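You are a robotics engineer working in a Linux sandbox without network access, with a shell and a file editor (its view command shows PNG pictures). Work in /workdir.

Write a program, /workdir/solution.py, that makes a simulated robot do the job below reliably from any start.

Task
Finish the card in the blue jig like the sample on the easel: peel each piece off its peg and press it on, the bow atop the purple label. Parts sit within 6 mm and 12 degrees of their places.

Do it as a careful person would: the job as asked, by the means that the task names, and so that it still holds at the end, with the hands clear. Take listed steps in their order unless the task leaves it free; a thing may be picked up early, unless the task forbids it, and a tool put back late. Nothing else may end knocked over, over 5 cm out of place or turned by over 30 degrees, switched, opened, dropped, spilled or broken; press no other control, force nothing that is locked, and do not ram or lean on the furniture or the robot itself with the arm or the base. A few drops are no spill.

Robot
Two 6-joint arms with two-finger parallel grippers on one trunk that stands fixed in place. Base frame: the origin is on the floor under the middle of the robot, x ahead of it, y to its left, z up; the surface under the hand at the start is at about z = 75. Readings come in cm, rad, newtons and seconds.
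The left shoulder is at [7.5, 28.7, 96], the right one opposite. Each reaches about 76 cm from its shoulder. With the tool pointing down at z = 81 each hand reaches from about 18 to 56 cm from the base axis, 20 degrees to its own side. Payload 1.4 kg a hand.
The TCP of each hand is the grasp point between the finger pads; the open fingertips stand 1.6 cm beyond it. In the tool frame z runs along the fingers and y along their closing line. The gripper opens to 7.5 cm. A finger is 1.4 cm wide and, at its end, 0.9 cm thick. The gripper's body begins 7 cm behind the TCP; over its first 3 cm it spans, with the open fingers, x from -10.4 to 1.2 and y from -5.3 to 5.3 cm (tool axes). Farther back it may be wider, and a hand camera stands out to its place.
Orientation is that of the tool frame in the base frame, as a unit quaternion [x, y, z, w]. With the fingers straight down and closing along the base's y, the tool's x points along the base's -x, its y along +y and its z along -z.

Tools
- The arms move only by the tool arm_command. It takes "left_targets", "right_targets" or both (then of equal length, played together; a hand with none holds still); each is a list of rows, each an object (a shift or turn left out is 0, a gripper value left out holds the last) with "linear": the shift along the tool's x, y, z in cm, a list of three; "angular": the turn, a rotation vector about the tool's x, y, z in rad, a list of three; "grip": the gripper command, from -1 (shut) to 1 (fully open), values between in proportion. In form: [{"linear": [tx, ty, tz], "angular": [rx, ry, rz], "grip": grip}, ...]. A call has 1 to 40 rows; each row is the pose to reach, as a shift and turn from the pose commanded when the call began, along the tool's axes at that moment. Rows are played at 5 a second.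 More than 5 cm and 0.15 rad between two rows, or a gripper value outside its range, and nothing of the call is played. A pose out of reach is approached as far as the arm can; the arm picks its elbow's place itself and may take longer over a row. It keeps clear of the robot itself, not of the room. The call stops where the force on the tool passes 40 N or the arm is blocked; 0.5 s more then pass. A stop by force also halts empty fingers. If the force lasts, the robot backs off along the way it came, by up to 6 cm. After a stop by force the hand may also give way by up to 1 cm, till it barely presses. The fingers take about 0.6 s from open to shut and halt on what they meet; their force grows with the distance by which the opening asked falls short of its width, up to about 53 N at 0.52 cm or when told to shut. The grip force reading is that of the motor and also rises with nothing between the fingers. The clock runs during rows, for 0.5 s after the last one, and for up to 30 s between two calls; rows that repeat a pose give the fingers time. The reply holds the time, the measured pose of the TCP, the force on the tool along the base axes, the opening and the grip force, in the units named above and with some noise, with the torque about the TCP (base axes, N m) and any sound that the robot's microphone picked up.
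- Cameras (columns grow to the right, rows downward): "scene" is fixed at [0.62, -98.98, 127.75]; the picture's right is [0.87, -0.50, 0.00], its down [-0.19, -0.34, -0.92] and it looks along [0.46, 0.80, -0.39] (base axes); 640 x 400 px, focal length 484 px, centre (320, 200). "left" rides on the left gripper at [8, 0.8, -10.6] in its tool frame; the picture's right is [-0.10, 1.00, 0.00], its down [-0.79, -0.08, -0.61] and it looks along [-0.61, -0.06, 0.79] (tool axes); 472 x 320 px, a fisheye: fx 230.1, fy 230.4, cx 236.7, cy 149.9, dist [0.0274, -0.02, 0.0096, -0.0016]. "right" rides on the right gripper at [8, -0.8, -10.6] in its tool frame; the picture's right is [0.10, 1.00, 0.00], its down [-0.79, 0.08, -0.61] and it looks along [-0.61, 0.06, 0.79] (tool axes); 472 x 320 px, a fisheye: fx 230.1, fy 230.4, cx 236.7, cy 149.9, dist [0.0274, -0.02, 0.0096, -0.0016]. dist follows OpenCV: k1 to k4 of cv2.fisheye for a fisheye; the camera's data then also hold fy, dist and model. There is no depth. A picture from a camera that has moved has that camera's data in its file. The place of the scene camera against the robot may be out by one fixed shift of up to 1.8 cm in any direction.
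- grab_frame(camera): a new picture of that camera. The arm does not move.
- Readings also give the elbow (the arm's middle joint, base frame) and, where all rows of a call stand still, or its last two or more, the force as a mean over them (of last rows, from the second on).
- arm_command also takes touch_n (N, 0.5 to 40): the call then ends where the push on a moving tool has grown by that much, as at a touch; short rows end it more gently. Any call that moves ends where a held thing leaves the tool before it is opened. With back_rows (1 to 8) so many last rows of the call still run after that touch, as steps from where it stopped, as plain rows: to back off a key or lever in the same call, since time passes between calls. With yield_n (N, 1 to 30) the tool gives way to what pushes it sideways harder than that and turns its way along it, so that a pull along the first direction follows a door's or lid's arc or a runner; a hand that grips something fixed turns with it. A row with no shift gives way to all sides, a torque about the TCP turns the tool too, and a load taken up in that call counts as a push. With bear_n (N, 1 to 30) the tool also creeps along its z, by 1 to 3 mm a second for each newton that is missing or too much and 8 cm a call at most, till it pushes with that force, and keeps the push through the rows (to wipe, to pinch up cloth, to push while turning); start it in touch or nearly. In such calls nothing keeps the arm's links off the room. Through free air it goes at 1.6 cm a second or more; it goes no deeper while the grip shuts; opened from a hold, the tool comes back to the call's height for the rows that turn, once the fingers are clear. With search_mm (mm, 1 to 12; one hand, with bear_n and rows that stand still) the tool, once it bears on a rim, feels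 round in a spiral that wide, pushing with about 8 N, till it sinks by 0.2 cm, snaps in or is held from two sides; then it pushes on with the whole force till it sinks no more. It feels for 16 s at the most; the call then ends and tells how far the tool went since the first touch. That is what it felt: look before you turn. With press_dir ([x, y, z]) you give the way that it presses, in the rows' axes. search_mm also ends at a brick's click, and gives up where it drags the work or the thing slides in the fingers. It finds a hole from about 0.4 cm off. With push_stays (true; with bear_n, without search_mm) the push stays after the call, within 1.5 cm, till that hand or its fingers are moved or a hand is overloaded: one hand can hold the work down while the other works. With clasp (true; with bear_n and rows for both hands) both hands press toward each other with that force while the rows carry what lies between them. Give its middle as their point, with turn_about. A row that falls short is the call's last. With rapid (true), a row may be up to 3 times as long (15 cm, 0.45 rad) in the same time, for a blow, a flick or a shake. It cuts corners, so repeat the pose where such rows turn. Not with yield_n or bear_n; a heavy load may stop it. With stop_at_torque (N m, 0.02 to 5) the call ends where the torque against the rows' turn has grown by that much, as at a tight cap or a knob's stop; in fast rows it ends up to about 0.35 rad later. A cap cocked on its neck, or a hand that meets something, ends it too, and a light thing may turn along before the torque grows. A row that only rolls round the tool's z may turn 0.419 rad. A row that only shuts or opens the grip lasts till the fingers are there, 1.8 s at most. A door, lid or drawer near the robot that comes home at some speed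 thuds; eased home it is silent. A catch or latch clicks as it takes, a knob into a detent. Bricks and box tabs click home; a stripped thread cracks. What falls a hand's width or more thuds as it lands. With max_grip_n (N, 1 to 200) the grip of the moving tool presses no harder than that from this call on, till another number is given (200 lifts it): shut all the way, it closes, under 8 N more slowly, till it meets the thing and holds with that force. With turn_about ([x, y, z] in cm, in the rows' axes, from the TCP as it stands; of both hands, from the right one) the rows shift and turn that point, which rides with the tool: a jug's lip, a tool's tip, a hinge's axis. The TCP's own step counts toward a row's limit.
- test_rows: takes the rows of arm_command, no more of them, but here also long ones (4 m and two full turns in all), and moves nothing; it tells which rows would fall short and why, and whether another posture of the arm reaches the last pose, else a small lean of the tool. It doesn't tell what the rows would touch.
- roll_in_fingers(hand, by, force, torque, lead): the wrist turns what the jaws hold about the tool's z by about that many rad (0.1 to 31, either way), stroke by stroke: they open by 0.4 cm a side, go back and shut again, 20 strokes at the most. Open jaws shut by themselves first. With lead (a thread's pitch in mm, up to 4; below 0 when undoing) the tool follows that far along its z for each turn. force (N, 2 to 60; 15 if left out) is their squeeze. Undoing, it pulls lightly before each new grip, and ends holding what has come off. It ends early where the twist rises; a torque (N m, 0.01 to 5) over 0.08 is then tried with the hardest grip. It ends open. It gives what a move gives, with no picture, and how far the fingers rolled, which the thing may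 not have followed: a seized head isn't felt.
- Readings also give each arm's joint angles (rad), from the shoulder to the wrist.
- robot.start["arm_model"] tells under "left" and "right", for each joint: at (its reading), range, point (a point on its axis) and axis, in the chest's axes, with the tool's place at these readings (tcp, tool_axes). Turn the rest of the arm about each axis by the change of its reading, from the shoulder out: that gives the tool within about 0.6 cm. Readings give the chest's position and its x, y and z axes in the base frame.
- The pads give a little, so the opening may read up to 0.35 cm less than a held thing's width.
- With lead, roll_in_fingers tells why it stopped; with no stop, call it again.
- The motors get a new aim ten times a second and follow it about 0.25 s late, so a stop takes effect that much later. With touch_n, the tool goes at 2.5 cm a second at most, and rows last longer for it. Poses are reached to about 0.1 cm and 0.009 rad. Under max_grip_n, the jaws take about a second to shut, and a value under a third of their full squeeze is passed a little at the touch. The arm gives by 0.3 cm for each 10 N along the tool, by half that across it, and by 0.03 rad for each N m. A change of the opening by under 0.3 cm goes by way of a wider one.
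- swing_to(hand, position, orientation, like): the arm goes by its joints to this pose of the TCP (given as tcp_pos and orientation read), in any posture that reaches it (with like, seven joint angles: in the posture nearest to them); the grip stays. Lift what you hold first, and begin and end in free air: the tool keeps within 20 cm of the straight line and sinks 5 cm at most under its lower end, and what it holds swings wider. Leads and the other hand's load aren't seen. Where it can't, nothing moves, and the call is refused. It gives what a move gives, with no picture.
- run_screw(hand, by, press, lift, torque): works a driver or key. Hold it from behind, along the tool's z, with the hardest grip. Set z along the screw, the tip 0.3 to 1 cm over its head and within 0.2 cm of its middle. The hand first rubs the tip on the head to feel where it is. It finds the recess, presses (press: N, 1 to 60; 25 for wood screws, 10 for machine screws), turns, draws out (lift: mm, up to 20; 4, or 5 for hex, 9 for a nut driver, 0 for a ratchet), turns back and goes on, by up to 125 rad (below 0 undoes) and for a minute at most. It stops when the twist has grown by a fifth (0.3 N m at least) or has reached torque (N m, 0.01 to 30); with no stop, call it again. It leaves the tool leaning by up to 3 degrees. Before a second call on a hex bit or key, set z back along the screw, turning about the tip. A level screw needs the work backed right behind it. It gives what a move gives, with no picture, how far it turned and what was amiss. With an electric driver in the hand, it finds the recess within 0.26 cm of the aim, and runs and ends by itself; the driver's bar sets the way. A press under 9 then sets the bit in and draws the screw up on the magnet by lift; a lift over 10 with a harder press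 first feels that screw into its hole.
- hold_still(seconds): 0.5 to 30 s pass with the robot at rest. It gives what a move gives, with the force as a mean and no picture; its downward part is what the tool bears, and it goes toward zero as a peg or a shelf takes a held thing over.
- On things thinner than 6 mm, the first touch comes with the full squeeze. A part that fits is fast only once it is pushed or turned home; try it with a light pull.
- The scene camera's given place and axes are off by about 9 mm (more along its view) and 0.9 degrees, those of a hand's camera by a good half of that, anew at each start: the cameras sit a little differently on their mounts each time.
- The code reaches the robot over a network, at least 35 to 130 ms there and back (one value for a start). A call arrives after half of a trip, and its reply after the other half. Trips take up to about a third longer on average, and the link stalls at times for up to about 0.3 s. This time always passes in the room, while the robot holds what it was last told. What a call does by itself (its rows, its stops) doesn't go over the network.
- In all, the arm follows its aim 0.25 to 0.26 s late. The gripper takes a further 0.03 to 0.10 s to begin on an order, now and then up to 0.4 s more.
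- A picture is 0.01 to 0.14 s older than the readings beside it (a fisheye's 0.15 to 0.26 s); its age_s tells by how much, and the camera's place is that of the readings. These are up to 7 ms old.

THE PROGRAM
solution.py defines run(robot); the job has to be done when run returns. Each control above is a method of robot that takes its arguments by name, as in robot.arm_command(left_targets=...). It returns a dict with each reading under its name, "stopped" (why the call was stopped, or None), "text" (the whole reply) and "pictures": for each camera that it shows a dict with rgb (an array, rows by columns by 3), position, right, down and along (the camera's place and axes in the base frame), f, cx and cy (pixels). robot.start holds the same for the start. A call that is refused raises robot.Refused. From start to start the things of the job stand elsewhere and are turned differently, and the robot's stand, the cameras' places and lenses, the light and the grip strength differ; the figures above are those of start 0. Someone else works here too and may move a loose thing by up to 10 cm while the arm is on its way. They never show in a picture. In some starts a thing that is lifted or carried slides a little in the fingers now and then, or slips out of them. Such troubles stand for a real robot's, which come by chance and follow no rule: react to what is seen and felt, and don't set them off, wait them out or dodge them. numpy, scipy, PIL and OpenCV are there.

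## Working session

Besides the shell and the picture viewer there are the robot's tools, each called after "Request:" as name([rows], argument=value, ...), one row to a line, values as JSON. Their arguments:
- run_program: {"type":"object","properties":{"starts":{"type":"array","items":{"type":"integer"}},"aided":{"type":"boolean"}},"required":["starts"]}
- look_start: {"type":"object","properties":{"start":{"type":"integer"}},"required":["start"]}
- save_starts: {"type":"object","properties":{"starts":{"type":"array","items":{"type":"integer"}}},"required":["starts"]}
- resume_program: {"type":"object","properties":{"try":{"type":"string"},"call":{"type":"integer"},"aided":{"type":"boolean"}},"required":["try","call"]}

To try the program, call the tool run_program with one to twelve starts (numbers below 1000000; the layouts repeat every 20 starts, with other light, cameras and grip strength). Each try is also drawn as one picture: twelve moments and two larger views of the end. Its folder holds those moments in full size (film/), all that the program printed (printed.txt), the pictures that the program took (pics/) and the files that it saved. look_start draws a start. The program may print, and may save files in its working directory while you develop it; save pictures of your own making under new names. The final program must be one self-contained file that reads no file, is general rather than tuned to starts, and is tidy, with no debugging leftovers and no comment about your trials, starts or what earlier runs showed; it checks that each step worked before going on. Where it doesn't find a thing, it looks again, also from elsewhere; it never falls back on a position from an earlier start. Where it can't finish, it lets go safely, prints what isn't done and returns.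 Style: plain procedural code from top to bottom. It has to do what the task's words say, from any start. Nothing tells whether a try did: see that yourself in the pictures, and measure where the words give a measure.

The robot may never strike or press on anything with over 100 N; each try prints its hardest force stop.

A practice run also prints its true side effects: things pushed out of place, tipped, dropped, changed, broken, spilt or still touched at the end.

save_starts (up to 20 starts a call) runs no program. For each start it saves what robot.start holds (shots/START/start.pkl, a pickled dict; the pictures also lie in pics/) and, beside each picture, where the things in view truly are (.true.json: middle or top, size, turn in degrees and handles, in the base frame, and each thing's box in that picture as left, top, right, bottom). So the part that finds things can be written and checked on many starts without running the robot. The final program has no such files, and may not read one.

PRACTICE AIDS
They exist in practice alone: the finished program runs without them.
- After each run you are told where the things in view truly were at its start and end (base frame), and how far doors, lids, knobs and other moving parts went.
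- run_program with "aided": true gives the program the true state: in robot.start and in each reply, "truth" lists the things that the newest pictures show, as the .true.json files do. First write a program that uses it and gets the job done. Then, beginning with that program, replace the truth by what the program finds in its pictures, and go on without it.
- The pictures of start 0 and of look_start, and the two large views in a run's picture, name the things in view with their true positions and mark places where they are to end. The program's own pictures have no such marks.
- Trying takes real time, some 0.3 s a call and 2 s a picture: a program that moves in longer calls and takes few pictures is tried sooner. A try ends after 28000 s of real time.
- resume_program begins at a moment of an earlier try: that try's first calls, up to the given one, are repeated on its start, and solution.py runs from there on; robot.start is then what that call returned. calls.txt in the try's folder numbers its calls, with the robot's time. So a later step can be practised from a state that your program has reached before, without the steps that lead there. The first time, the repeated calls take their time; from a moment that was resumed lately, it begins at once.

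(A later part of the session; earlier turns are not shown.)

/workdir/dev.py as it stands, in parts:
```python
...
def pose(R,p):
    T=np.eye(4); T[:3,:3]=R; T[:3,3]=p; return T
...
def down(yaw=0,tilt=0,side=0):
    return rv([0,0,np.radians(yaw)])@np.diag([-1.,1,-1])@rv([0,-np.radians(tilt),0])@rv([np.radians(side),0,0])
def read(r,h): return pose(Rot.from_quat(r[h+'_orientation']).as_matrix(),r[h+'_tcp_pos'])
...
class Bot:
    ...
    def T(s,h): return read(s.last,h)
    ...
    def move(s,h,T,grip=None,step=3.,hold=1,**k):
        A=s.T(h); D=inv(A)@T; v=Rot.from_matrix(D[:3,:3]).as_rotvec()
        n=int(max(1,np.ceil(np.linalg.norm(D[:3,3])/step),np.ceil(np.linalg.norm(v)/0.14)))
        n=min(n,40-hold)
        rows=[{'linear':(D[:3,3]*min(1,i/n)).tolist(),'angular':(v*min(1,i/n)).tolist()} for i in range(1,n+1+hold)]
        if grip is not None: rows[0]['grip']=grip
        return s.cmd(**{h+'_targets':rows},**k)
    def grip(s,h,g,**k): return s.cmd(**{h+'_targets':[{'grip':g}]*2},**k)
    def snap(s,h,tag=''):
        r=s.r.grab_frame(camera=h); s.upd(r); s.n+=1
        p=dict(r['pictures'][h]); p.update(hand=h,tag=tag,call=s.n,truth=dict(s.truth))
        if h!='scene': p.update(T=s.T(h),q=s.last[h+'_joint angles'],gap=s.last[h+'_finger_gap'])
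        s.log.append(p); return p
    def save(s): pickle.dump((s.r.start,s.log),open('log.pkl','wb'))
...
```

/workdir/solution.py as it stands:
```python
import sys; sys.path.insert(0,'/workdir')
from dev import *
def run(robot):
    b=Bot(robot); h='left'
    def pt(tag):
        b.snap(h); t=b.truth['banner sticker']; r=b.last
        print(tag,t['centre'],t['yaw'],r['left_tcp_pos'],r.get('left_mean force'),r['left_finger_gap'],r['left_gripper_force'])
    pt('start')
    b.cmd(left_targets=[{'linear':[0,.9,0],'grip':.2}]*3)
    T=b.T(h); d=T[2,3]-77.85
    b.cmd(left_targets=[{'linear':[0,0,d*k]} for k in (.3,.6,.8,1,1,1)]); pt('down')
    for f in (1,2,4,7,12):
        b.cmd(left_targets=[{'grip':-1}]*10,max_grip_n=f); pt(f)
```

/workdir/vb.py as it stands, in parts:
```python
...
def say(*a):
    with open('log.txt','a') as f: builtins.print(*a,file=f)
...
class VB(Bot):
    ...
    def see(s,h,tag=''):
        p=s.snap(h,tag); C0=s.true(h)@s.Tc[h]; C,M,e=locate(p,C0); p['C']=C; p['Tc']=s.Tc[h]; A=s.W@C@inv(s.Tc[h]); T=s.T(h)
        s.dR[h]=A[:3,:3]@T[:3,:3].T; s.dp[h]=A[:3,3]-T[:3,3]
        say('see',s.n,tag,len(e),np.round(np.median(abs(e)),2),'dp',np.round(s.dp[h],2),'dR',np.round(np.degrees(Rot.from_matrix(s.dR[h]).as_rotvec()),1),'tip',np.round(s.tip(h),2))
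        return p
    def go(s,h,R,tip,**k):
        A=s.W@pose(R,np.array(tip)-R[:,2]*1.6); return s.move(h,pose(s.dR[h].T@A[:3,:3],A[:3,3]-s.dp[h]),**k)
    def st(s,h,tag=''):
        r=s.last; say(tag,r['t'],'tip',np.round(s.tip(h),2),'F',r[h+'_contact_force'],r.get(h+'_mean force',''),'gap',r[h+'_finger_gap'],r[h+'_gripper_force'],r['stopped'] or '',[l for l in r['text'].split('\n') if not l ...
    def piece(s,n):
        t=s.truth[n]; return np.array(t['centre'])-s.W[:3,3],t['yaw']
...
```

Request:
resume_program(try="007_start0", call=73, aided=true)

```text
start 0: the program crashed; ended at 98 s after 1 calls; force stops 1, the hardest at 41 N; side effects: none; picture: runs/009_start0/film.png
truly, at the start (base frame, cm): moon sticker middle [34.2, -12.7, 75.8], turned -134.0 degrees; round label sticker middle [37.0, 6.2, 75.2], turned -177.0 degrees; pumpkin sticker middle [23.4, -18.6, 75.2], turned -50.0 degrees; bat sticker middle [25.8, -5.7, 75.8], turned 173.0 degrees; banner sticker middle [28.9, 10.4, 76.0], turned -11.0 degrees; ribbon bow middle [40.5, -3.1, 75.4], turned 134.0 degrees; bare black card middle [26.5, 16.0, 75.7], turned -90.0 degrees; glue stick cap middle [45.0, 14.5, 82.8], turned 90.0 degrees; punch lever middle [52.8, -3.5, 80.4], turned to -0.0 degrees (shut 0.0, open 17.0); circle punch middle [53.0, -3.5, 77.3], turned 90.0 degrees; glue stick middle [45.0, 14.5, 79.0], turned 90.0 degrees; sample easel middle [39.2, 34.0, 82.5], turned -76.0 degrees; tablet middle [56.5, -32.4, 75.8], turned 90.0 degrees; purple card strip middle [57.0, 5.5, 75.0], turned 93.0 degrees; burnisher middle [63.0, -17.1, 75.2], turned 90.0 degrees; button dish middle [65.5, -6.0, 76.2], turned 90.0 degrees
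truly, at the end (base frame, cm): moon sticker middle [34.2, -12.7, 75.8], turned -134.0 degrees; round label sticker middle [37.0, 6.2, 75.2], turned -177.0 degrees; pumpkin sticker middle [23.4, -18.6, 75.2], turned -50.0 degrees; bat sticker middle [25.8, -5.7, 75.8], turned 173.0 degrees; banner sticker middle [21.5, 14.3, 76.0], turned -90.0 degrees; ribbon bow middle [40.5, -3.1, 75.4], turned 134.0 degrees; bare black card middle [26.5, 16.0, 75.7], turned -90.0 degrees; glue stick middle [45.0, 14.5, 79.0], turned 90.0 degrees; glue stick cap middle [45.0, 14.5, 82.8], turned 90.0 degrees; sample easel middle [39.2, 34.0, 82.5], turned -76.0 degrees; circle punch middle [53.0, -3.5, 77.3], turned 90.0 degrees; tablet middle [56.5, -32.4, 75.8], turned 90.0 degrees; punch lever middle [52.8, -3.5, 80.4], turned to -0.0 degrees (shut 0.0, open 17.0); purple card strip middle [57.0, 5.5, 75.0], turned 93.0 degrees; burnisher middle [63.0, -17.1, 75.2], turned 90.0 degrees; bare acrylic block middle [59.9, -52.1, 75.9], turned 130.0 degrees
truly, parts that move: punch lever turns from 0 (shut) to 17 (open) degrees: -0 at the start, -0 to -0 on the way, -0 at the end
Traceback (most recent call last):
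  File "solution.py", line 8, in run
    pt('start')
    ~~^^^^^^^^^
  File "solution.py", line 6, in pt
    b.snap(h); t=b.truth['banner sticker']; r=b.last
    ~~~~~~^^^
  File "/workdir/dev.py", line 39, in snap
    if h!='scene': p.update(T=s.T(h),q=s.last[h+'_joint angles'],gap=s.last[h+'_finger_gap'])
                              ~~~^^^
  File "/workdir/dev.py", line 23, in T
    def T(s,h): return read(s.last,h)
                       ~~~~^^^^^^^^^^
  File "/workdir/dev.py", line 10, in read
    def read(r,h): return pose(Rot.from_quat(r[h+'_orientation']).as_matrix(),r[h+'_tcp_pos'])
                                             ~^^^^^^^^^^^^^^^^^^
KeyError: 'left_orientation'
```

Request:
resume_program(try="007_start0", call=72, aided=true)

```text
start 0: the program ran to its end; ended at 118 s after 14 calls; force stops 1, the hardest at 41 N; side effects: moon card banner is still touched; picture: runs/010_start0/film.png
truly, at the start (base frame, cm): moon sticker middle [34.2, -12.7, 75.8], turned -134.0 degrees; round label sticker middle [37.0, 6.2, 75.2], turned -177.0 degrees; pumpkin sticker middle [23.4, -18.6, 75.2], turned -50.0 degrees; bat sticker middle [25.8, -5.7, 75.8], turned 173.0 degrees; banner sticker middle [28.9, 10.4, 76.0], turned -11.0 degrees; ribbon bow middle [40.5, -3.1, 75.4], turned 134.0 degrees; bare black card middle [26.5, 16.0, 75.7], turned -90.0 degrees; glue stick cap middle [45.0, 14.5, 82.8], turned 90.0 degrees; punch lever middle [52.8, -3.5, 80.4], turned to -0.0 degrees (shut 0.0, open 17.0); circle punch middle [53.0, -3.5, 77.3], turned 90.0 degrees; glue stick middle [45.0, 14.5, 79.0], turned 90.0 degrees; sample easel middle [39.2, 34.0, 82.5], turned -76.0 degrees; tablet middle [56.5, -32.4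, 75.8], turned 90.0 degrees; purple card strip middle [57.0, 5.5, 75.0], turned 93.0 degrees; burnisher middle [63.0, -17.1, 75.2], turned 90.0 degrees; button dish middle [65.5, -6.0, 76.2], turned 90.0 degrees
truly, at the end (base frame, cm): moon sticker middle [34.2, -12.7, 75.8], turned -134.0 degrees; round label sticker middle [37.0, 6.2, 75.2], turned -177.0 degrees; pumpkin sticker middle [23.4, -18.6, 75.2], turned -50.0 degrees; bat sticker middle [25.8, -5.7, 75.8], turned 173.0 degrees; banner sticker middle [21.6, 14.3, 76.0], turned -90.0 degrees; ribbon bow middle [40.5, -3.1, 75.4], turned 134.0 degrees; bare black card middle [26.5, 16.0, 75.7], turned -90.0 degrees; glue stick middle [45.0, 14.5, 79.0], turned 90.0 degrees; glue stick cap middle [45.0, 14.5, 82.8], turned 90.0 degrees; sample easel middle [39.2, 34.0, 82.5], turned -76.0 degrees; circle punch middle [53.0, -3.5, 77.3], turned 90.0 degrees; tablet power key middle [53.0, -18.7, 75.8], slid to -0.0 (shut 0.0, open 0.2); punch lever middle [52.8, -3.5, 80.4], turned to -0.0 degrees (shut 0.0, open 17.0); tablet middle [56.5, -32.4, 75.8], turned 90.0 degrees; purple card strip middle [57.0, 5.5, 75.0], turned 93.0 degrees; burnisher middle [63.0, -17.1, 75.2], turned 90.0 degrees
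truly, parts that move: punch lever turns from 0 (shut) to 17 (open) degrees: -0 at the start, -0 to -0 on the way, -0 at the end; tablet power key slides from 0 (shut) to 2 (open) mm: -0 at the start, -0 to -0 on the way, -0 at the end
start [21.5, 14.3, 76.0] -90.0 [22.13, 15.09, 80.23] None 0.0 14.1
down [21.5, 14.3, 76.0] -90.0 [22.92, 15.24, 78.03] [-0.13, -0.11, 2.24] 4.54 0.0
1 [21.6, 14.3, 76.0] -90.0 [22.87, 15.23, 78.0] [-0.74, 0.22, 0.97] 0.0 40.6
2 [21.6, 14.3, 76.0] -90.0 [22.87, 15.23, 78.0] [-1.1, 1.0, 2.28] 0.0 40.6
4 [21.6, 14.3, 76.0] -90.0 [22.87, 15.23, 78.0] [-1.1, 0.76, 2.46] 0.0 41.0
7 [21.6, 14.3, 76.0] -90.0 [22.87, 15.23, 78.0] [-1.05, 0.77, 2.49] 0.0 41.2
12 [21.6, 14.3, 76.0] -90.0 [22.87, 15.23, 78.0] [-0.82, 0.65, 2.45] 0.0 40.7
```

```bash
cd /workdir; python3 - <<'E'
s=open('solution.py').read()
s=s.replace("d=T[2,3]-77.85","d=T[2,3]-77.55").replace("    for f in (1,2","    print(b.last['text'][-200:])\n    for f in (1,2").replace("[0,.9,0]","[0,.9,0]")
open('solution.py','w').write(s)
E
```

```text
(no output)
```

Request:
resume_program(try="007_start0", call=72, aided=true)

```text
start 0: the program ran to its end; ended at 118 s after 14 calls; force stops 0; side effects: moon card banner is still touched; picture: runs/011_start0/film.png
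truly, at the start (base frame, cm): moon sticker middle [34.2, -12.7, 75.8], turned -134.0 degrees; round label sticker middle [37.0, 6.2, 75.2], turned -177.0 degrees; pumpkin sticker middle [23.4, -18.6, 75.2], turned -50.0 degrees; bat sticker middle [25.8, -5.7, 75.8], turned 173.0 degrees; banner sticker middle [28.9, 10.4, 76.0], turned -11.0 degrees; ribbon bow middle [40.5, -3.1, 75.4], turned 134.0 degrees; bare black card middle [26.5, 16.0, 75.7], turned -90.0 degrees; glue stick cap middle [45.0, 14.5, 82.8], turned 90.0 degrees; punch lever middle [52.8, -3.5, 80.4], turned to -0.0 degrees (shut 0.0, open 17.0); circle punch middle [53.0, -3.5, 77.3], turned 90.0 degrees; glue stick middle [45.0, 14.5, 79.0], turned 90.0 degrees; sample easel middle [39.2, 34.0, 82.5], turned -76.0 degrees; tablet middle [56.5, -32.4, 75.8], turned 90.0 degrees; purple card strip middle [57.0, 5.5, 75.0], turned 93.0 degrees; burnisher middle [63.0, -17.1, 75.2], turned 90.0 degrees; button dish middle [65.5, -6.0, 76.2], turned 90.0 degrees
truly, at the end (base frame, cm): moon sticker middle [34.2, -12.7, 75.8], turned -134.0 degrees; round label sticker middle [37.0, 6.2, 75.2], turned -177.0 degrees; pumpkin sticker middle [23.4, -18.6, 75.2], turned -50.0 degrees; bat sticker middle [25.8, -5.7, 75.8], turned 173.0 degrees; banner sticker middle [22.6, 14.2, 76.0], turned -90.0 degrees; ribbon bow middle [40.5, -3.1, 75.4], turned 134.0 degrees; bare black card middle [26.5, 16.0, 75.7], turned -90.0 degrees; glue stick middle [45.0, 14.5, 79.0], turned 90.0 degrees; glue stick cap middle [45.0, 14.5, 82.8], turned 90.0 degrees; sample easel middle [39.2, 34.0, 82.5], turned -76.0 degrees; circle punch middle [53.0, -3.5, 77.3], turned 90.0 degrees; tablet power key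 middle [53.0, -18.7, 75.8], slid to -0.0 (shut 0.0, open 0.2); punch lever middle [52.8, -3.5, 80.4], turned to -0.0 degrees (shut 0.0, open 17.0); purple card strip middle [57.0, 5.5, 75.0], turned 93.0 degrees; tablet middle [56.5, -32.4, 75.8], turned 90.0 degrees; burnisher middle [63.0, -17.1, 75.2], turned 90.0 degrees
truly, parts that move: punch lever turns from 0 (shut) to 17 (open) degrees: -0 at the start, -0 to -0 on the way, -0 at the end; tablet power key slides from 0 (shut) to 2 (open) mm: -0 at the start, -0 to -0 on the way, -0 at the end
start [21.5, 14.3, 76.0] -90.0 [22.13, 15.09, 80.23] None 0.0 14.1
down [21.5, 14.3, 76.0] -90.0 [22.88, 15.22, 77.65] [-0.32, -0.55, 1.81] 4.54 0.0

left joints allow a turn about the tool's z of: [0.175, -2.967]
chest position: [0.02, -0.0, 96.0]
chest axes: [[1.0, 0.0, 0.0], [0.0, 1.0, 0.0], [0.0, 0.0, 1.0]]
stops so far: 1, the hardest at 41 N
1 [22.6, 14.2, 76.0] -90.0 [22.92, 15.2, 77.63] [-0.8, 0.06, 0.72] 1.59 1.6
2 [22.6, 14.2, 76.0] -90.0 [22.92, 15.2, 77.63] [-0.37, 0.37, -0.05] 1.59 1.6
4 [22.6, 14.2, 76.0] -90.0 [22.88, 15.21, 77.63] [-0.47, 0.41, 0.0] 1.58 4.3
7 [22.6, 14.2, 76.0] -90.0 [22.88, 15.2, 77.63] [-0.52, 0.46, 0.2] 1.58 4.5
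12 [22.6, 14.2, 76.0] -90.0 [22.89, 15.21, 77.63] [-0.13, 0.17, 0.03] 1.54 9.3
```

```bash
cd /workdir; sed -n '14,20p' runs/007_start0/calls.txt; cat > solution.py <<'E'
import sys; sys.path.insert(0,'/workdir')
from vb import *
def run(robot):
    h='left'
    if robot.start['t']>1:
        b=Bot(robot)
        def pt(tag):
            b.snap(h); t=b.truth['banner sticker']; r=b.last
            say(tag,t['centre'],t['yaw'],r['left_tcp_pos'],r.get('left_mean force'),r['left_finger_gap'],r['left_gripper_force'])
        pt('start')
        b.cmd(left_targets=[{'grip':-1}]*3,max_grip_n=200)
        d=b.T(h)[2,3]-78.0
        b.cmd(left_targets=[{'linear':[0,0,d*k]} for k in (.3,.6,.8,1,1,1)]); b.cmd(left_targets=[{}]*30,bear_n=15); pt('press')
        b.cmd(left_targets=[{'linear':[0,0,-2]}]*3); pt('up')
        b.cmd(left_targets=[{'linear':[0,1.,0],'grip':.5}]*3)
        d=b.T(h)[2,3]-77.55
        b.cmd(left_targets=[{'linear':[0,0,d*k]} for k in (.3,.6,.8,1,1,1)]); pt('down')
        for i in range(16):
            b.cmd(left_targets=[{'linear':[0,.6 if i==0 else .1,0]}]*3); pt(i)
        return
    b=VB(robot); b.move('right',pose(down(0),[28,-30,97])); b.see(h)
    n='moon sticker'; c,_=b.piece(n); R=down(-30)
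    b.go(h,R,[c[0],c[1],7]); b.see(h); b.go(h,R,[c[0],c[1],2.2],step=1,hold=2); b.see(h); b.pt(n)
    b.grip(h,-1,max_grip_n=20); b.st(h,'shut'); b.snap(h); b.pt(n)
    for i in range(14): b.cmd(left_targets=[{'linear':[0,0,-.1]}]*3); b.st(h,'lift')
    b.snap(h); b.pt(n); b.save()
E
```

```text
14 19.1 s grab_frame
15 20.3 s arm_command
16 22.3 s arm_command
17 23.5 s arm_command
18 25.3 s arm_command
19 25.4 s grab_frame
20 27.4 s arm_command
```

Request:
resume_program(try="007_start0", call=18, aided=true)

```text
start 0: the program ran to its end; ended at 60 s after 42 calls; force stops 1, the hardest at 41 N; side effects: moon card base is still touched; picture: runs/012_start0/film.png
truly, at the start (base frame, cm): moon sticker middle [34.2, -12.7, 75.8], turned -134.0 degrees; round label sticker middle [37.0, 6.2, 75.2], turned -177.0 degrees; pumpkin sticker middle [23.4, -18.6, 75.2], turned -50.0 degrees; bat sticker middle [25.8, -5.7, 75.8], turned 173.0 degrees; banner sticker middle [28.9, 10.4, 76.0], turned -11.0 degrees; ribbon bow middle [40.5, -3.1, 75.4], turned 134.0 degrees; bare black card middle [26.5, 16.0, 75.7], turned -90.0 degrees; glue stick cap middle [45.0, 14.5, 82.8], turned 90.0 degrees; punch lever middle [52.8, -3.5, 80.4], turned to -0.0 degrees (shut 0.0, open 17.0); circle punch middle [53.0, -3.5, 77.3], turned 90.0 degrees; glue stick middle [45.0, 14.5, 79.0], turned 90.0 degrees; sample easel middle [39.2, 34.0, 82.5], turned -76.0 degrees; tablet middle [56.5, -32.4, 75.8], turned 90.0 degrees; purple card strip middle [57.0, 5.5, 75.0], turned 93.0 degrees; burnisher middle [63.0, -17.1, 75.2], turned 90.0 degrees; button dish middle [65.5, -6.0, 76.2], turned 90.0 degrees
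truly, at the end (base frame, cm): moon sticker middle [34.2, -12.7, 75.8], turned -134.0 degrees; round label sticker middle [37.0, 6.2, 75.2], turned -177.0 degrees; pumpkin sticker middle [23.4, -18.6, 75.2], turned -50.0 degrees; bat sticker middle [25.8, -5.7, 75.8], turned 173.0 degrees; banner sticker middle [21.5, 14.2, 76.0], turned -89.0 degrees; ribbon bow middle [40.5, -3.1, 75.4], turned 134.0 degrees; bare black card middle [26.6, 16.1, 75.7], turned -90.0 degrees; glue stick middle [45.0, 14.5, 79.0], turned 90.0 degrees; glue stick cap middle [45.0, 14.5, 82.8], turned 90.0 degrees; sample easel middle [39.2, 34.0, 82.5], turned -76.0 degrees; circle punch middle [53.0, -3.5, 77.3], turned 90.0 degrees; tablet power key middle [53.0, -18.7, 75.8], slid to -0.0 (shut 0.0, open 0.2); punch lever middle [52.8, -3.5, 80.4], turned to -0.0 degrees (shut 0.0, open 17.0); purple card strip middle [57.0, 5.5, 75.0], turned 93.0 degrees; tablet middle [56.5, -32.4, 75.8], turned 90.0 degrees; burnisher middle [63.0, -17.1, 75.2], turned 90.0 degrees
truly, parts that move: punch lever turns from 0 (shut) to 17 (open) degrees: -0 at the start, -0 to -0 on the way, -0 at the end; tablet power key slides from 0 (shut) to 2 (open) mm: -0 at the start, -0 to -0 on the way, -0 at the end
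```

Request:
run_program(starts=[9], aided=true)

```text
start 9: the program ran to its end; ended at 28 s after 23 calls; force stops 0; side effects: moon card moon is still touched; picture: runs/013_start9/film.png
truly, at the start (base frame, cm): moon sticker middle [35.5, -3.3, 77.8], turned -90.0 degrees; round label sticker middle [42.2, -2.5, 75.2], turned -149.0 degrees; pumpkin sticker middle [43.5, -24.3, 75.2], turned -137.0 degrees; bat sticker middle [24.7, -20.6, 75.8], turned 133.0 degrees; banner sticker middle [24.2, -15.3, 75.8], turned -4.0 degrees; ribbon bow middle [42.7, -11.0, 75.4], turned 38.0 degrees; bare black card middle [31.5, 11.0, 75.7], turned -90.0 degrees; glue stick cap middle [50.0, 9.5, 82.8], turned 90.0 degrees; glue stick middle [50.0, 9.5, 79.0], turned 90.0 degrees; sample easel middle [42.6, 28.1, 82.5], turned -106.0 degrees; punch lever middle [57.8, -8.5, 80.4], turned to -0.0 degrees (shut 0.0, open 17.0); circle punch middle [58.0, -8.5, 77.3], turned 90.0 degrees; purple card strip middle [62.0, 0.5, 75.0], turned 93.0 degrees
truly, at the end (base frame, cm): moon sticker middle [35.4, -3.6, 79.2], turned -90.0 degrees; round label sticker middle [42.2, -2.5, 75.2], turned -149.0 degrees; pumpkin sticker middle [43.5, -24.3, 75.2], turned -137.0 degrees; bat sticker middle [24.7, -20.6, 75.8], turned 133.0 degrees; banner sticker middle [24.2, -15.3, 75.8], turned -4.0 degrees; ribbon bow middle [42.7, -11.0, 75.4], turned 38.0 degrees; bare black card middle [31.5, 11.0, 75.7], turned -90.0 degrees; glue stick middle [50.0, 9.5, 79.0], turned 90.0 degrees; glue stick cap middle [50.0, 9.5, 82.8], turned 90.0 degrees; circle punch middle [58.0, -8.5, 77.3], turned 90.0 degrees; punch lever middle [57.8, -8.5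, 80.4], turned to -0.0 degrees (shut 0.0, open 17.0); purple card strip middle [62.0, 0.5, 75.0], turned 93.0 degrees; sample easel middle [42.6, 28.1, 82.5], turned -106.0 degrees; button dish middle [70.5, -11.0, 76.2], turned 90.0 degrees; burnisher middle [68.0, -22.1, 75.2], turned 90.0 degrees; tablet middle [61.5, -37.4, 75.8], turned 90.0 degrees
truly, parts that move: punch lever turns from 0 (shut) to 17 (open) degrees: -0 at the start, -0 to -0 on the way, -0 at the end
```

```bash
cd /workdir; for d in $(ls -d runs/* | tail -2); do cat $d/log.txt | cut -c1-200; done
```

```text
start [21.5, 14.1, 76.0] -89.0 [22.18, 14.92, 80.53] None 3.35 0.0
press [21.5, 14.1, 76.0] -89.0 [22.12, 15.09, 77.9] [0.01, -2.33, 16.55] 0.0 40.3
up [21.5, 14.1, 76.0] -89.0 [22.2, 15.06, 79.61] [-0.08, 0.21, -1.88] 0.0 40.7
down [21.5, 14.1, 76.0] -89.0 [23.13, 14.9, 77.58] [-0.38, -0.43, 5.06] 5.63 0.0
0 [21.5, 14.2, 76.0] -89.0 [23.17, 15.07, 77.63] [-5.25, -0.28, 5.39] 5.63 0.0
1 [21.5, 14.2, 76.0] -89.0 [23.18, 15.08, 77.64] [-4.78, -1.01, 5.44] 5.63 0.0
2 [21.5, 14.2, 76.0] -89.0 [23.19, 15.07, 77.66] [-4.92, -0.27, 5.66] 5.63 0.1
3 [21.5, 14.2, 76.0] -89.0 [23.22, 15.09, 77.65] [-6.32, -0.74, 8.65] 5.62 0.2
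4 [21.5, 14.2, 76.0] -89.0 [23.22, 15.13, 77.58] [-6.6, -1.22, 8.56] 5.62 0.1
5 [21.5, 14.2, 76.0] -89.0 [23.23, 15.12, 77.6] [-6.24, -0.89, 8.11] 5.61 0.0
6 [21.5, 14.2, 76.0] -89.0 [23.24, 15.15, 77.6] [-5.4, -3.58, 8.2] 5.61 0.0
7 [21.5, 14.2, 76.0] -89.0 [23.25, 15.15, 77.61] [-6.18, -2.0, 8.55] 5.61 0.1
8 [21.5, 14.2, 76.0] -89.0 [23.27, 15.06, 77.65] [-6.66, -3.5, 9.02] 5.59 0.0
9 [21.5, 14.2, 76.0] -89.0 [23.28, 15.06, 77.64] [-8.27, -2.01, 12.2] 5.59 0.1
10 [21.5, 14.2, 76.0] -89.0 [23.29, 15.06, 77.66] [-8.67, -3.16, 12.71] 5.59 0.1
11 [21.5, 14.2, 76.0] -89.0 [23.29, 15.06, 77.66] [-7.45, -2.82, 12.75] 5.59 0.1
12 [21.5, 14.2, 76.0] -89.0 [23.32, 15.06, 77.67] [-7.26, -4.59, 12.34] 5.59 0.1
13 [21.5, 14.2, 76.0] -89.0 [23.41, 15.12, 77.78] [-8.03, -3.0, 12.11] 5.59 0.0
14 [21.5, 14.2, 76.0] -89.0 [23.42, 15.11, 77.8] [-9.06, -2.3, 11.81] 5.59 0.0
15 [21.5, 14.2, 76.0] -89.0 [23.44, 15.11, 77.81] [-9.33, -2.58, 13.11] 5.59 0.0
left mount [-0.012 -0.001  0.007  0.049 -0.03  -0.553]
right mount [ 0.003  0.001 -0.004  0.383  0.255 -0.465]
see 2  353 0.17 dp [ 0.16 -0.71 -0.46] dR [-0.8 -3.5 -1.8] tip [ 0.82 -3.02 19.78]
see 4  224 0.19 dp [-0.01 -0.69 -0.54] dR [-1.3 -3.3 -1.8] tip [  4.15 -14.25   6.84]
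see 6  181 0.17 dp [ 0.16 -0.62 -0.53] dR [-1.3 -3.3 -1.8] tip [  4.   -14.27   2.32]
   truth moon sticker [  4.  -14.3   2.8] -90.0 0
shut 9.8 tip [  4.1  -14.3    2.18] F [-3.3, 4.1, 0.2] [-3.89, 4.41, 0.44] gap 5.73 18.4  []
   truth moon sticker [  4.1 -14.4   2.9] -90.0 0
lift 11.1 tip [  4.02 -14.33   2.15] F [2.7, -2.4, -0.2] [3.99, -3.69, -0.65] gap 5.73 18.3  []
lift 12.3 tip [  3.97 -14.3    2.35] F [3.3, -4.2, -1.1] [5.04, -4.36, -1.77] gap 5.73 18.7  []
lift 13.5 tip [  3.96 -14.33   2.32] F [2.1, -1.2, -1.6] [2.01, -1.42, -1.74] gap 5.73 18.9  []
lift 14.7 tip [  3.96 -14.34   2.33] F [2.2, -1.8, -1.7] [1.95, -1.84, -0.94] gap 5.73 18.1  []
lift 15.9 tip [  4.   -14.34   2.47] F [4.3, -3.3, -0.4] [4.78, -4.32, -1.29] gap 5.73 18.1  []
lift 17.1 tip [  3.79 -14.32   2.71] F [0.9, 0.2, -1.6] [0.91, -0.25, -2.33] gap 5.73 19.0  []
lift 18.3 tip [  3.87 -14.32   2.75] F [1.9, -2.1, -1.0] [2.68, -2.13, -1.53] gap 5.73 19.2  []
lift 19.6 tip [  3.88 -14.3    2.79] F [-0.1, -0.2, -2.3] [0.15, 0.01, -1.34] gap 5.73 18.5  []
lift 20.8 tip [  3.84 -14.29   2.85] F [1.3, -0.5, -2.1] [0.44, -0.25, -1.78] gap 5.73 18.8  []
lift 22.0 tip [  4.   -14.43   3.15] F [-1.7, 1.0, -0.5] [-1.08, 1.21, -0.89] gap 5.73 19.2  []
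lift 23.9 tip [  3.93 -14.27   3.26] F [8.5, -8.6, -1.5] [-0.48, 0.78, -1.07] gap 5.73 18.9  []
lift 25.1 tip [  3.97 -14.38   3.38] F [0.6, 0.5, -1.0] [-0.47, 0.65, -1.22] gap 5.73 18.7  []
lift 26.4 tip [  3.97 -14.37   3.42] F [0.1, -0.9, -1.3] [0.22, -0.25, -1.75] gap 5.73 19.1  []
lift 27.6 tip [  3.98 -14.37   3.64] F [-0.4, 1.7, -0.6] [-2.05, 2.28, -1.08] gap 5.73 18.7  []
   truth moon sticker [  3.9 -14.6   4.2] -90.0 0
```

```bash
cd /workdir && ls -la && cat dev.py && cat loc.py
```

```text
total 36484
drwxr-xr-x  8 agent agent     4096 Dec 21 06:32 .
drwxr-xr-x 22 root  root      4096 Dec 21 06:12 ..
drwxr-xr-x  2 agent agent     4096 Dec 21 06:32 __pycache__
-rw-r--r--  1 agent agent 28147192 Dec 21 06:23 all.pkl
-rw-r--r--  1 agent agent     3712 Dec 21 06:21 dev.py
-rw-r--r--  1 agent agent      256 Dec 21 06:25 easelL.npy
-rw-r--r--  1 agent agent     1527 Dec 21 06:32 fing.py
-rw-r--r--  1 agent agent     4551 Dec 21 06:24 loc.py
-rw-r--r--  1 agent agent      579 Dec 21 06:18 mont.py
drwxr-xr-x  2 agent agent     4096 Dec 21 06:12 pics
drwxr-xr-x 15 agent agent     4096 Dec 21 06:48 runs
drwxr-xr-x 22 agent agent     4096 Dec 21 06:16 shots
-rw-r--r--  1 agent agent  9137397 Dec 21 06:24 shots.pkl
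-rw-r--r--  1 agent agent     1348 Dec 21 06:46 solution.py
drwxr-xr-x  3 agent agent     4096 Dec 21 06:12 start0
-rw-r--r--  1 agent agent      550 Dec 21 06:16 tr.py
-rw-r--r--  1 agent agent      263 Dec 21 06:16 up.py
drwxr-xr-x  2 agent agent     4096 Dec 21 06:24 v
-rw-r--r--  1 agent agent     1999 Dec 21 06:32 vb.py
import numpy as np, pickle, cv2
from scipy.spatial.transform import Rotation as Rot

def pose(R,p):
    T=np.eye(4); T[:3,:3]=R; T[:3,3]=p; return T
def inv(T): return pose(T[:3,:3].T,-T[:3,:3].T@T[:3,3])
def rv(v): return Rot.from_rotvec(v).as_matrix()
def down(yaw=0,tilt=0,side=0):
    return rv([0,0,np.radians(yaw)])@np.diag([-1.,1,-1])@rv([0,-np.radians(tilt),0])@rv([np.radians(side),0,0])
def read(r,h): return pose(Rot.from_quat(r[h+'_orientation']).as_matrix(),r[h+'_tcp_pos'])
def fk(m,q):
    T=np.eye(4)
    for a,p,q0,qq in zip(m['axis'],m['point'],m['at'],q):
        R=rv(np.array(a)*(qq-q0)); T=T@pose(R,np.array(p)-R@np.array(p))
    T=T@pose(np.array(m['tool_axes']).T,m['tcp']); T[2,3]+=96; return T
class Bot:
    def __init__(s,robot):
        s.r=robot; s.last=robot.start; s.log=[]; s.n=0; s.truth={}
        s.upd(robot.start)
    def upd(s,r):
        for t in r.get('truth') or []: s.truth[t['name']]=t
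        if 't' in r: s.last=r
    def T(s,h): return read(s.last,h)
    def cmd(s,**k):
        r=s.r.arm_command(**k); s.upd(r); s.n+=1
        if r['stopped']: print('  stopped:',r['stopped'])
        return r
    def move(s,h,T,grip=None,step=3.,hold=1,**k):
        A=s.T(h); D=inv(A)@T; v=Rot.from_matrix(D[:3,:3]).as_rotvec()
        n=int(max(1,np.ceil(np.linalg.norm(D[:3,3])/step),np.ceil(np.linalg.norm(v)/0.14)))
        n=min(n,40-hold)
        rows=[{'linear':(D[:3,3]*min(1,i/n)).tolist(),'angular':(v*min(1,i/n)).tolist()} for i in range(1,n+1+hold)]
        if grip is not None: rows[0]['grip']=grip
        return s.cmd(**{h+'_targets':rows},**k)
    def grip(s,h,g,**k): return s.cmd(**{h+'_targets':[{'grip':g}]*2},**k)
    def snap(s,h,tag=''):
        r=s.r.grab_frame(camera=h); s.upd(r); s.n+=1
        p=dict(r['pictures'][h]); p.update(hand=h,tag=tag,call=s.n,truth=dict(s.truth))
        if h!='scene': p.update(T=s.T(h),q=s.last[h+'_joint angles'],gap=s.last[h+'_finger_gap'])
        s.log.append(p); return p
    def save(s): pickle.dump((s.r.start,s.log),open('log.pkl','wb'))
    def show(s,h,tag=''):
        r=s.last; print(tag,r['t'],h,r[h+'_tcp_pos'],'F',r[h+'_contact_force'],r.get(h+'_mean force',''),'gap',r[h+'_finger_gap'],r[h+'_gripper_force'],r['stopped'] or '')

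def campose(p): return pose(np.array([p['right'],p['down'],p['along']]).T,p['position'])
def project(p,X):
    r=np.hypot(X[...,0],X[...,1])+1e-9
    if 'dist' not in p: return np.stack([p['cx']+p['f']*X[...,0]/X[...,2],p['cy']+p['f']*X[...,1]/X[...,2]],-1)
    t=np.arctan2(r,X[...,2]); k=p['dist']; t2=t*t
    d=t*(1+t2*(k[0]+t2*(k[1]+t2*(k[2]+t2*k[3]))))/r
    return np.stack([p['cx']+p['f']*d*X[...,0],p['cy']+p['fy']*d*X[...,1]],-1)
def rays(p,uv):
    uv=np.asarray(uv,float); x=(uv[...,0]-p['cx'])/p['f']; y=(uv[...,1]-p['cy'])/p['fy']; d=np.hypot(x,y)+1e-9; t=d.copy(); k=p['dist']
    for _ in range(6):
        t2=t*t; t=d/(1+t2*(k[0]+t2*(k[1]+t2*(k[2]+t2*k[3]))))
    return np.stack([np.sin(t)*x/d,np.sin(t)*y/d,np.cos(t)],-1)
def apply(T,X): return X@T[:3,:3].T+T[:3,3]
def rect(p,C,P,w,h,res=20):
    "top view of the plane z=0 of frame P, x to the right, y up"
    u,v=np.meshgrid((np.arange(int(w*res))+.5)/res-w/2,h/2-(np.arange(int(h*res))+.5)/res)
    uv=project(p,apply(inv(C)@P,np.stack([u,v,0*u],-1))).astype(np.float32)
    return cv2.remap(p['rgb'],uv[...,0],uv[...,1],cv2.INTER_CUBIC)
def wr(f,im): cv2.imwrite(f,np.ascontiguousarray(im[...,::-1]) if im.ndim==3 else im)
def grid(ims,c):
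    H=max(i.shape[0] for i in ims); W=max(i.shape[1] for i in ims)
    ims=[cv2.copyMakeBorder(i,0,H-i.shape[0],0,W-i.shape[1],0) for i in ims]
    while len(ims)%c: ims.append(ims[0]*0)
    return np.vstack([np.hstack(ims[i:i+c]) for i in range(0,len(ims),c)])
from dev import *
from scipy.optimize import least_squares
# frame: origin under card centre on the table, x = base x, y = base y, z up from the table
COL=dict(card=(55,40,45),jig=(70,135,175),mat=(200,150,170),wood=(195,160,110),white=(230,228,222))
RECTS=[['card','jig',-7,7,-5.4,5.4,.8,.8],['jig','mat',-8.39,8.39,-6.78,6.8,.8,0],['wood','mat',-7.8,7.8,-32.0,-10.5,.6,0],['mat','white',-11.3,12.8,-34.5,27.2,0,0]]
def samples(rects,step=.6):
    S=[]
    for k,(a,b,x0,x1,y0,y1,zt,zb) in enumerate(rects):
        for j,(p,q,n) in enumerate([((x0,y0),(x0,y1),(-1,0)),((x1,y0),(x1,y1),(1,0)),((x0,y0),(x1,y0),(0,-1)),((x0,y1),(x1,y1),(0,1))]):
            m=int(np.hypot(q[0]-p[0],q[1]-p[1])/step)
            for t in (np.arange(m)+.5)/m: S.append([p[0]+t*(q[0]-p[0]),p[1]+t*(q[1]-p[1]),zt,zb,*n,k,j])
    return np.array(S)
def at(im,uv): return cv2.remap(im,uv[...,0].astype(np.float32),uv[...,1].astype(np.float32),cv2.INTER_LINEAR)
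def feat(c):
    l=np.log(np.asarray(c,np.float32)+15); return np.stack([l[...,0]-l[...,1],l[...,2]-l[...,1],l.mean(-1)*.3],-1)
def freemask(p):
    m=np.ones(p['rgb'].shape[:2],np.uint8); Ct=inv(inv(p['T'])@campose(p)); g=p['gap']/2
    for s in (-1,1):
        P=np.array([[x,s*y,z] for x,y,z in [(.9,g-.5,2.2),(-.9,g-.5,2.2),(.9,g+.9,2.2),(1.5,g+3,-5),(1.5,g-.5,-6),(-4,g-.5,-5),(1.5,g+2,-1)]])
        cv2.fillConvexPoly(m,cv2.convexHull(project(p,apply(Ct,P)).astype(np.int32)),0)
    m[205:]=0
    v,u=np.mgrid[:m.shape[0],:m.shape[1]]; m[np.hypot(u-p['cx'],v-p['cy'])>240]=0
    m[:2]=0; m[:,:2]=0; m[:,-2:]=0
    return m
def measure(p,C,rects,R,F,free):
    S=samples(rects); X=S[:,:3].copy(); n=np.c_[S[:,4:6],np.zeros(len(S))]
    facing=((C[:3,3]-X)*n).sum(1)>0; X[facing,2]=S[facing,3]
    Ci=inv(C); uv=project(p,apply(Ci,X)); tn=project(p,apply(Ci,X+.05*np.cross(n,[0,0,1])))-uv
    nn=np.c_[tn[:,1],-tn[:,0]]; nn/=np.linalg.norm(nn,axis=1)[:,None]
    nn*=np.sign(((project(p,apply(Ci,X+.05*n))-uv)*nn).sum(1))[:,None]
    s=np.arange(-R-3,R+3.1,.5); P=uv[:,None]+s[None,:,None]*nn[:,None]
    f=at(F,P); ok=at(free.astype(np.float32),P)>.99
    fi=feat([COL[r[0]] for r in rects])[S[:,6].astype(int)]; fo=feat([COL[r[1]] for r in rects])[S[:,6].astype(int)]
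    d=fo-fi; 
    jump=f[:,12:]-f[:,:-12]
    cs=(jump*d[:,None]).sum(-1)/(np.linalg.norm(jump,axis=-1)*np.linalg.norm(d,axis=-1)[:,None]+1e-6)
    lin=at(p['rgb'].astype(np.float32),P)
    g=(f*d[:,None]).sum(-1)/(d*d).sum(-1)[:,None]
    gr=g[:,8:-4]-g[:,4:-8]
    near=np.exp(-((f[:,:-12]-fi[:,None])**2).sum(-1)/(2*.3**2))
    sc=gr*(cs>.75)*ok[:,12:]*ok[:,:-12]*near
    sc=sc*np.exp(-s[6:-6]**2/(2*R*R))
    k=sc.argmax(1); i=np.arange(len(S)); good=(sc[i,k]>.1)&(k>0)&(k<sc.shape[1]-1)
    k=np.clip(k,1,sc.shape[1]-2)
    dl=lin[i,k+12]-lin[i,k]; w=((lin[i[:,None],k[:,None]+np.arange(13)]-lin[i,k][:,None])*dl[:,None]).sum(-1)/((dl*dl).sum(-1)[:,None]+1e-6)
    off=s[k]+.5*(12.5-np.clip(w,0,1).sum(1))
    return X[good],(uv+off[:,None]*nn)[good],nn[good],S[good]
def step(C,x): return pose(rv(x[:3])@C[:3,:3],C[:3,3]+x[3:6])
def locate(p,C0,rects=RECTS,C=None,Rs=(30,20,12,7,4,3)):
    F=feat(cv2.GaussianBlur(p['rgb'].astype(np.float32),(0,0),.7)); free=freemask(p)
    x=np.zeros(6) if C is None else np.r_[Rot.from_matrix(C[:3,:3]@C0[:3,:3].T).as_rotvec(),C[:3,3]-C0[:3,3]]
    for R in Rs:
        X,uv,nn,S=M=measure(p,step(C0,x),rects,R,F,free)
        def res(x):
            e=((project(p,apply(inv(step(C0,x)),X))-uv)*nn).sum(1); c=R/5
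            return np.r_[np.sign(e)*np.sqrt(np.log1p((e/c)**2)),x[:3]/.05,x[3:]/1.]
        x=least_squares(res,x,max_nfev=8).x
    e=((project(p,apply(inv(step(C0,x)),X))-uv)*nn).sum(1)
    return step(C0,x),M,e
def draw(p,C,rects=RECTS,M=None,s=2):
    im=cv2.resize(p['rgb'],None,fx=s,fy=s,interpolation=cv2.INTER_CUBIC)
    for u in project(p,apply(inv(C),samples(rects)[:,:3])): cv2.circle(im,tuple(((u+.5)*s-.5).round().astype(int).tolist()),1,(0,255,0),-1)
    if M is not None:
        for u in M[1]: cv2.circle(im,tuple(((u+.5)*s-.5).round().astype(int).tolist()),1,(255,0,0),-1)
    return im[:int(230*s)]
import json
def shot(s,h):
    d=pickle.load(open(f'shots/{s}/start.pkl','rb')); p=dict(d['pictures'][h]); tr={}
    for c in ['scene','left','right']:
        for t in json.load(open(f'shots/{s}/pics/000_{c}.true.json'))['things']: tr[t['name']]=t
    p.update(hand=h,T=read(d,h),gap=d[h+'_finger_gap'],truth=tr,q=d[h+'_joint angles'])
    c=np.array(tr['bare black card']['centre']); c[2]=75; p['W']=pose(np.eye(3),c); p['C0']=inv(p['W'])@campose(p)
    return p
```

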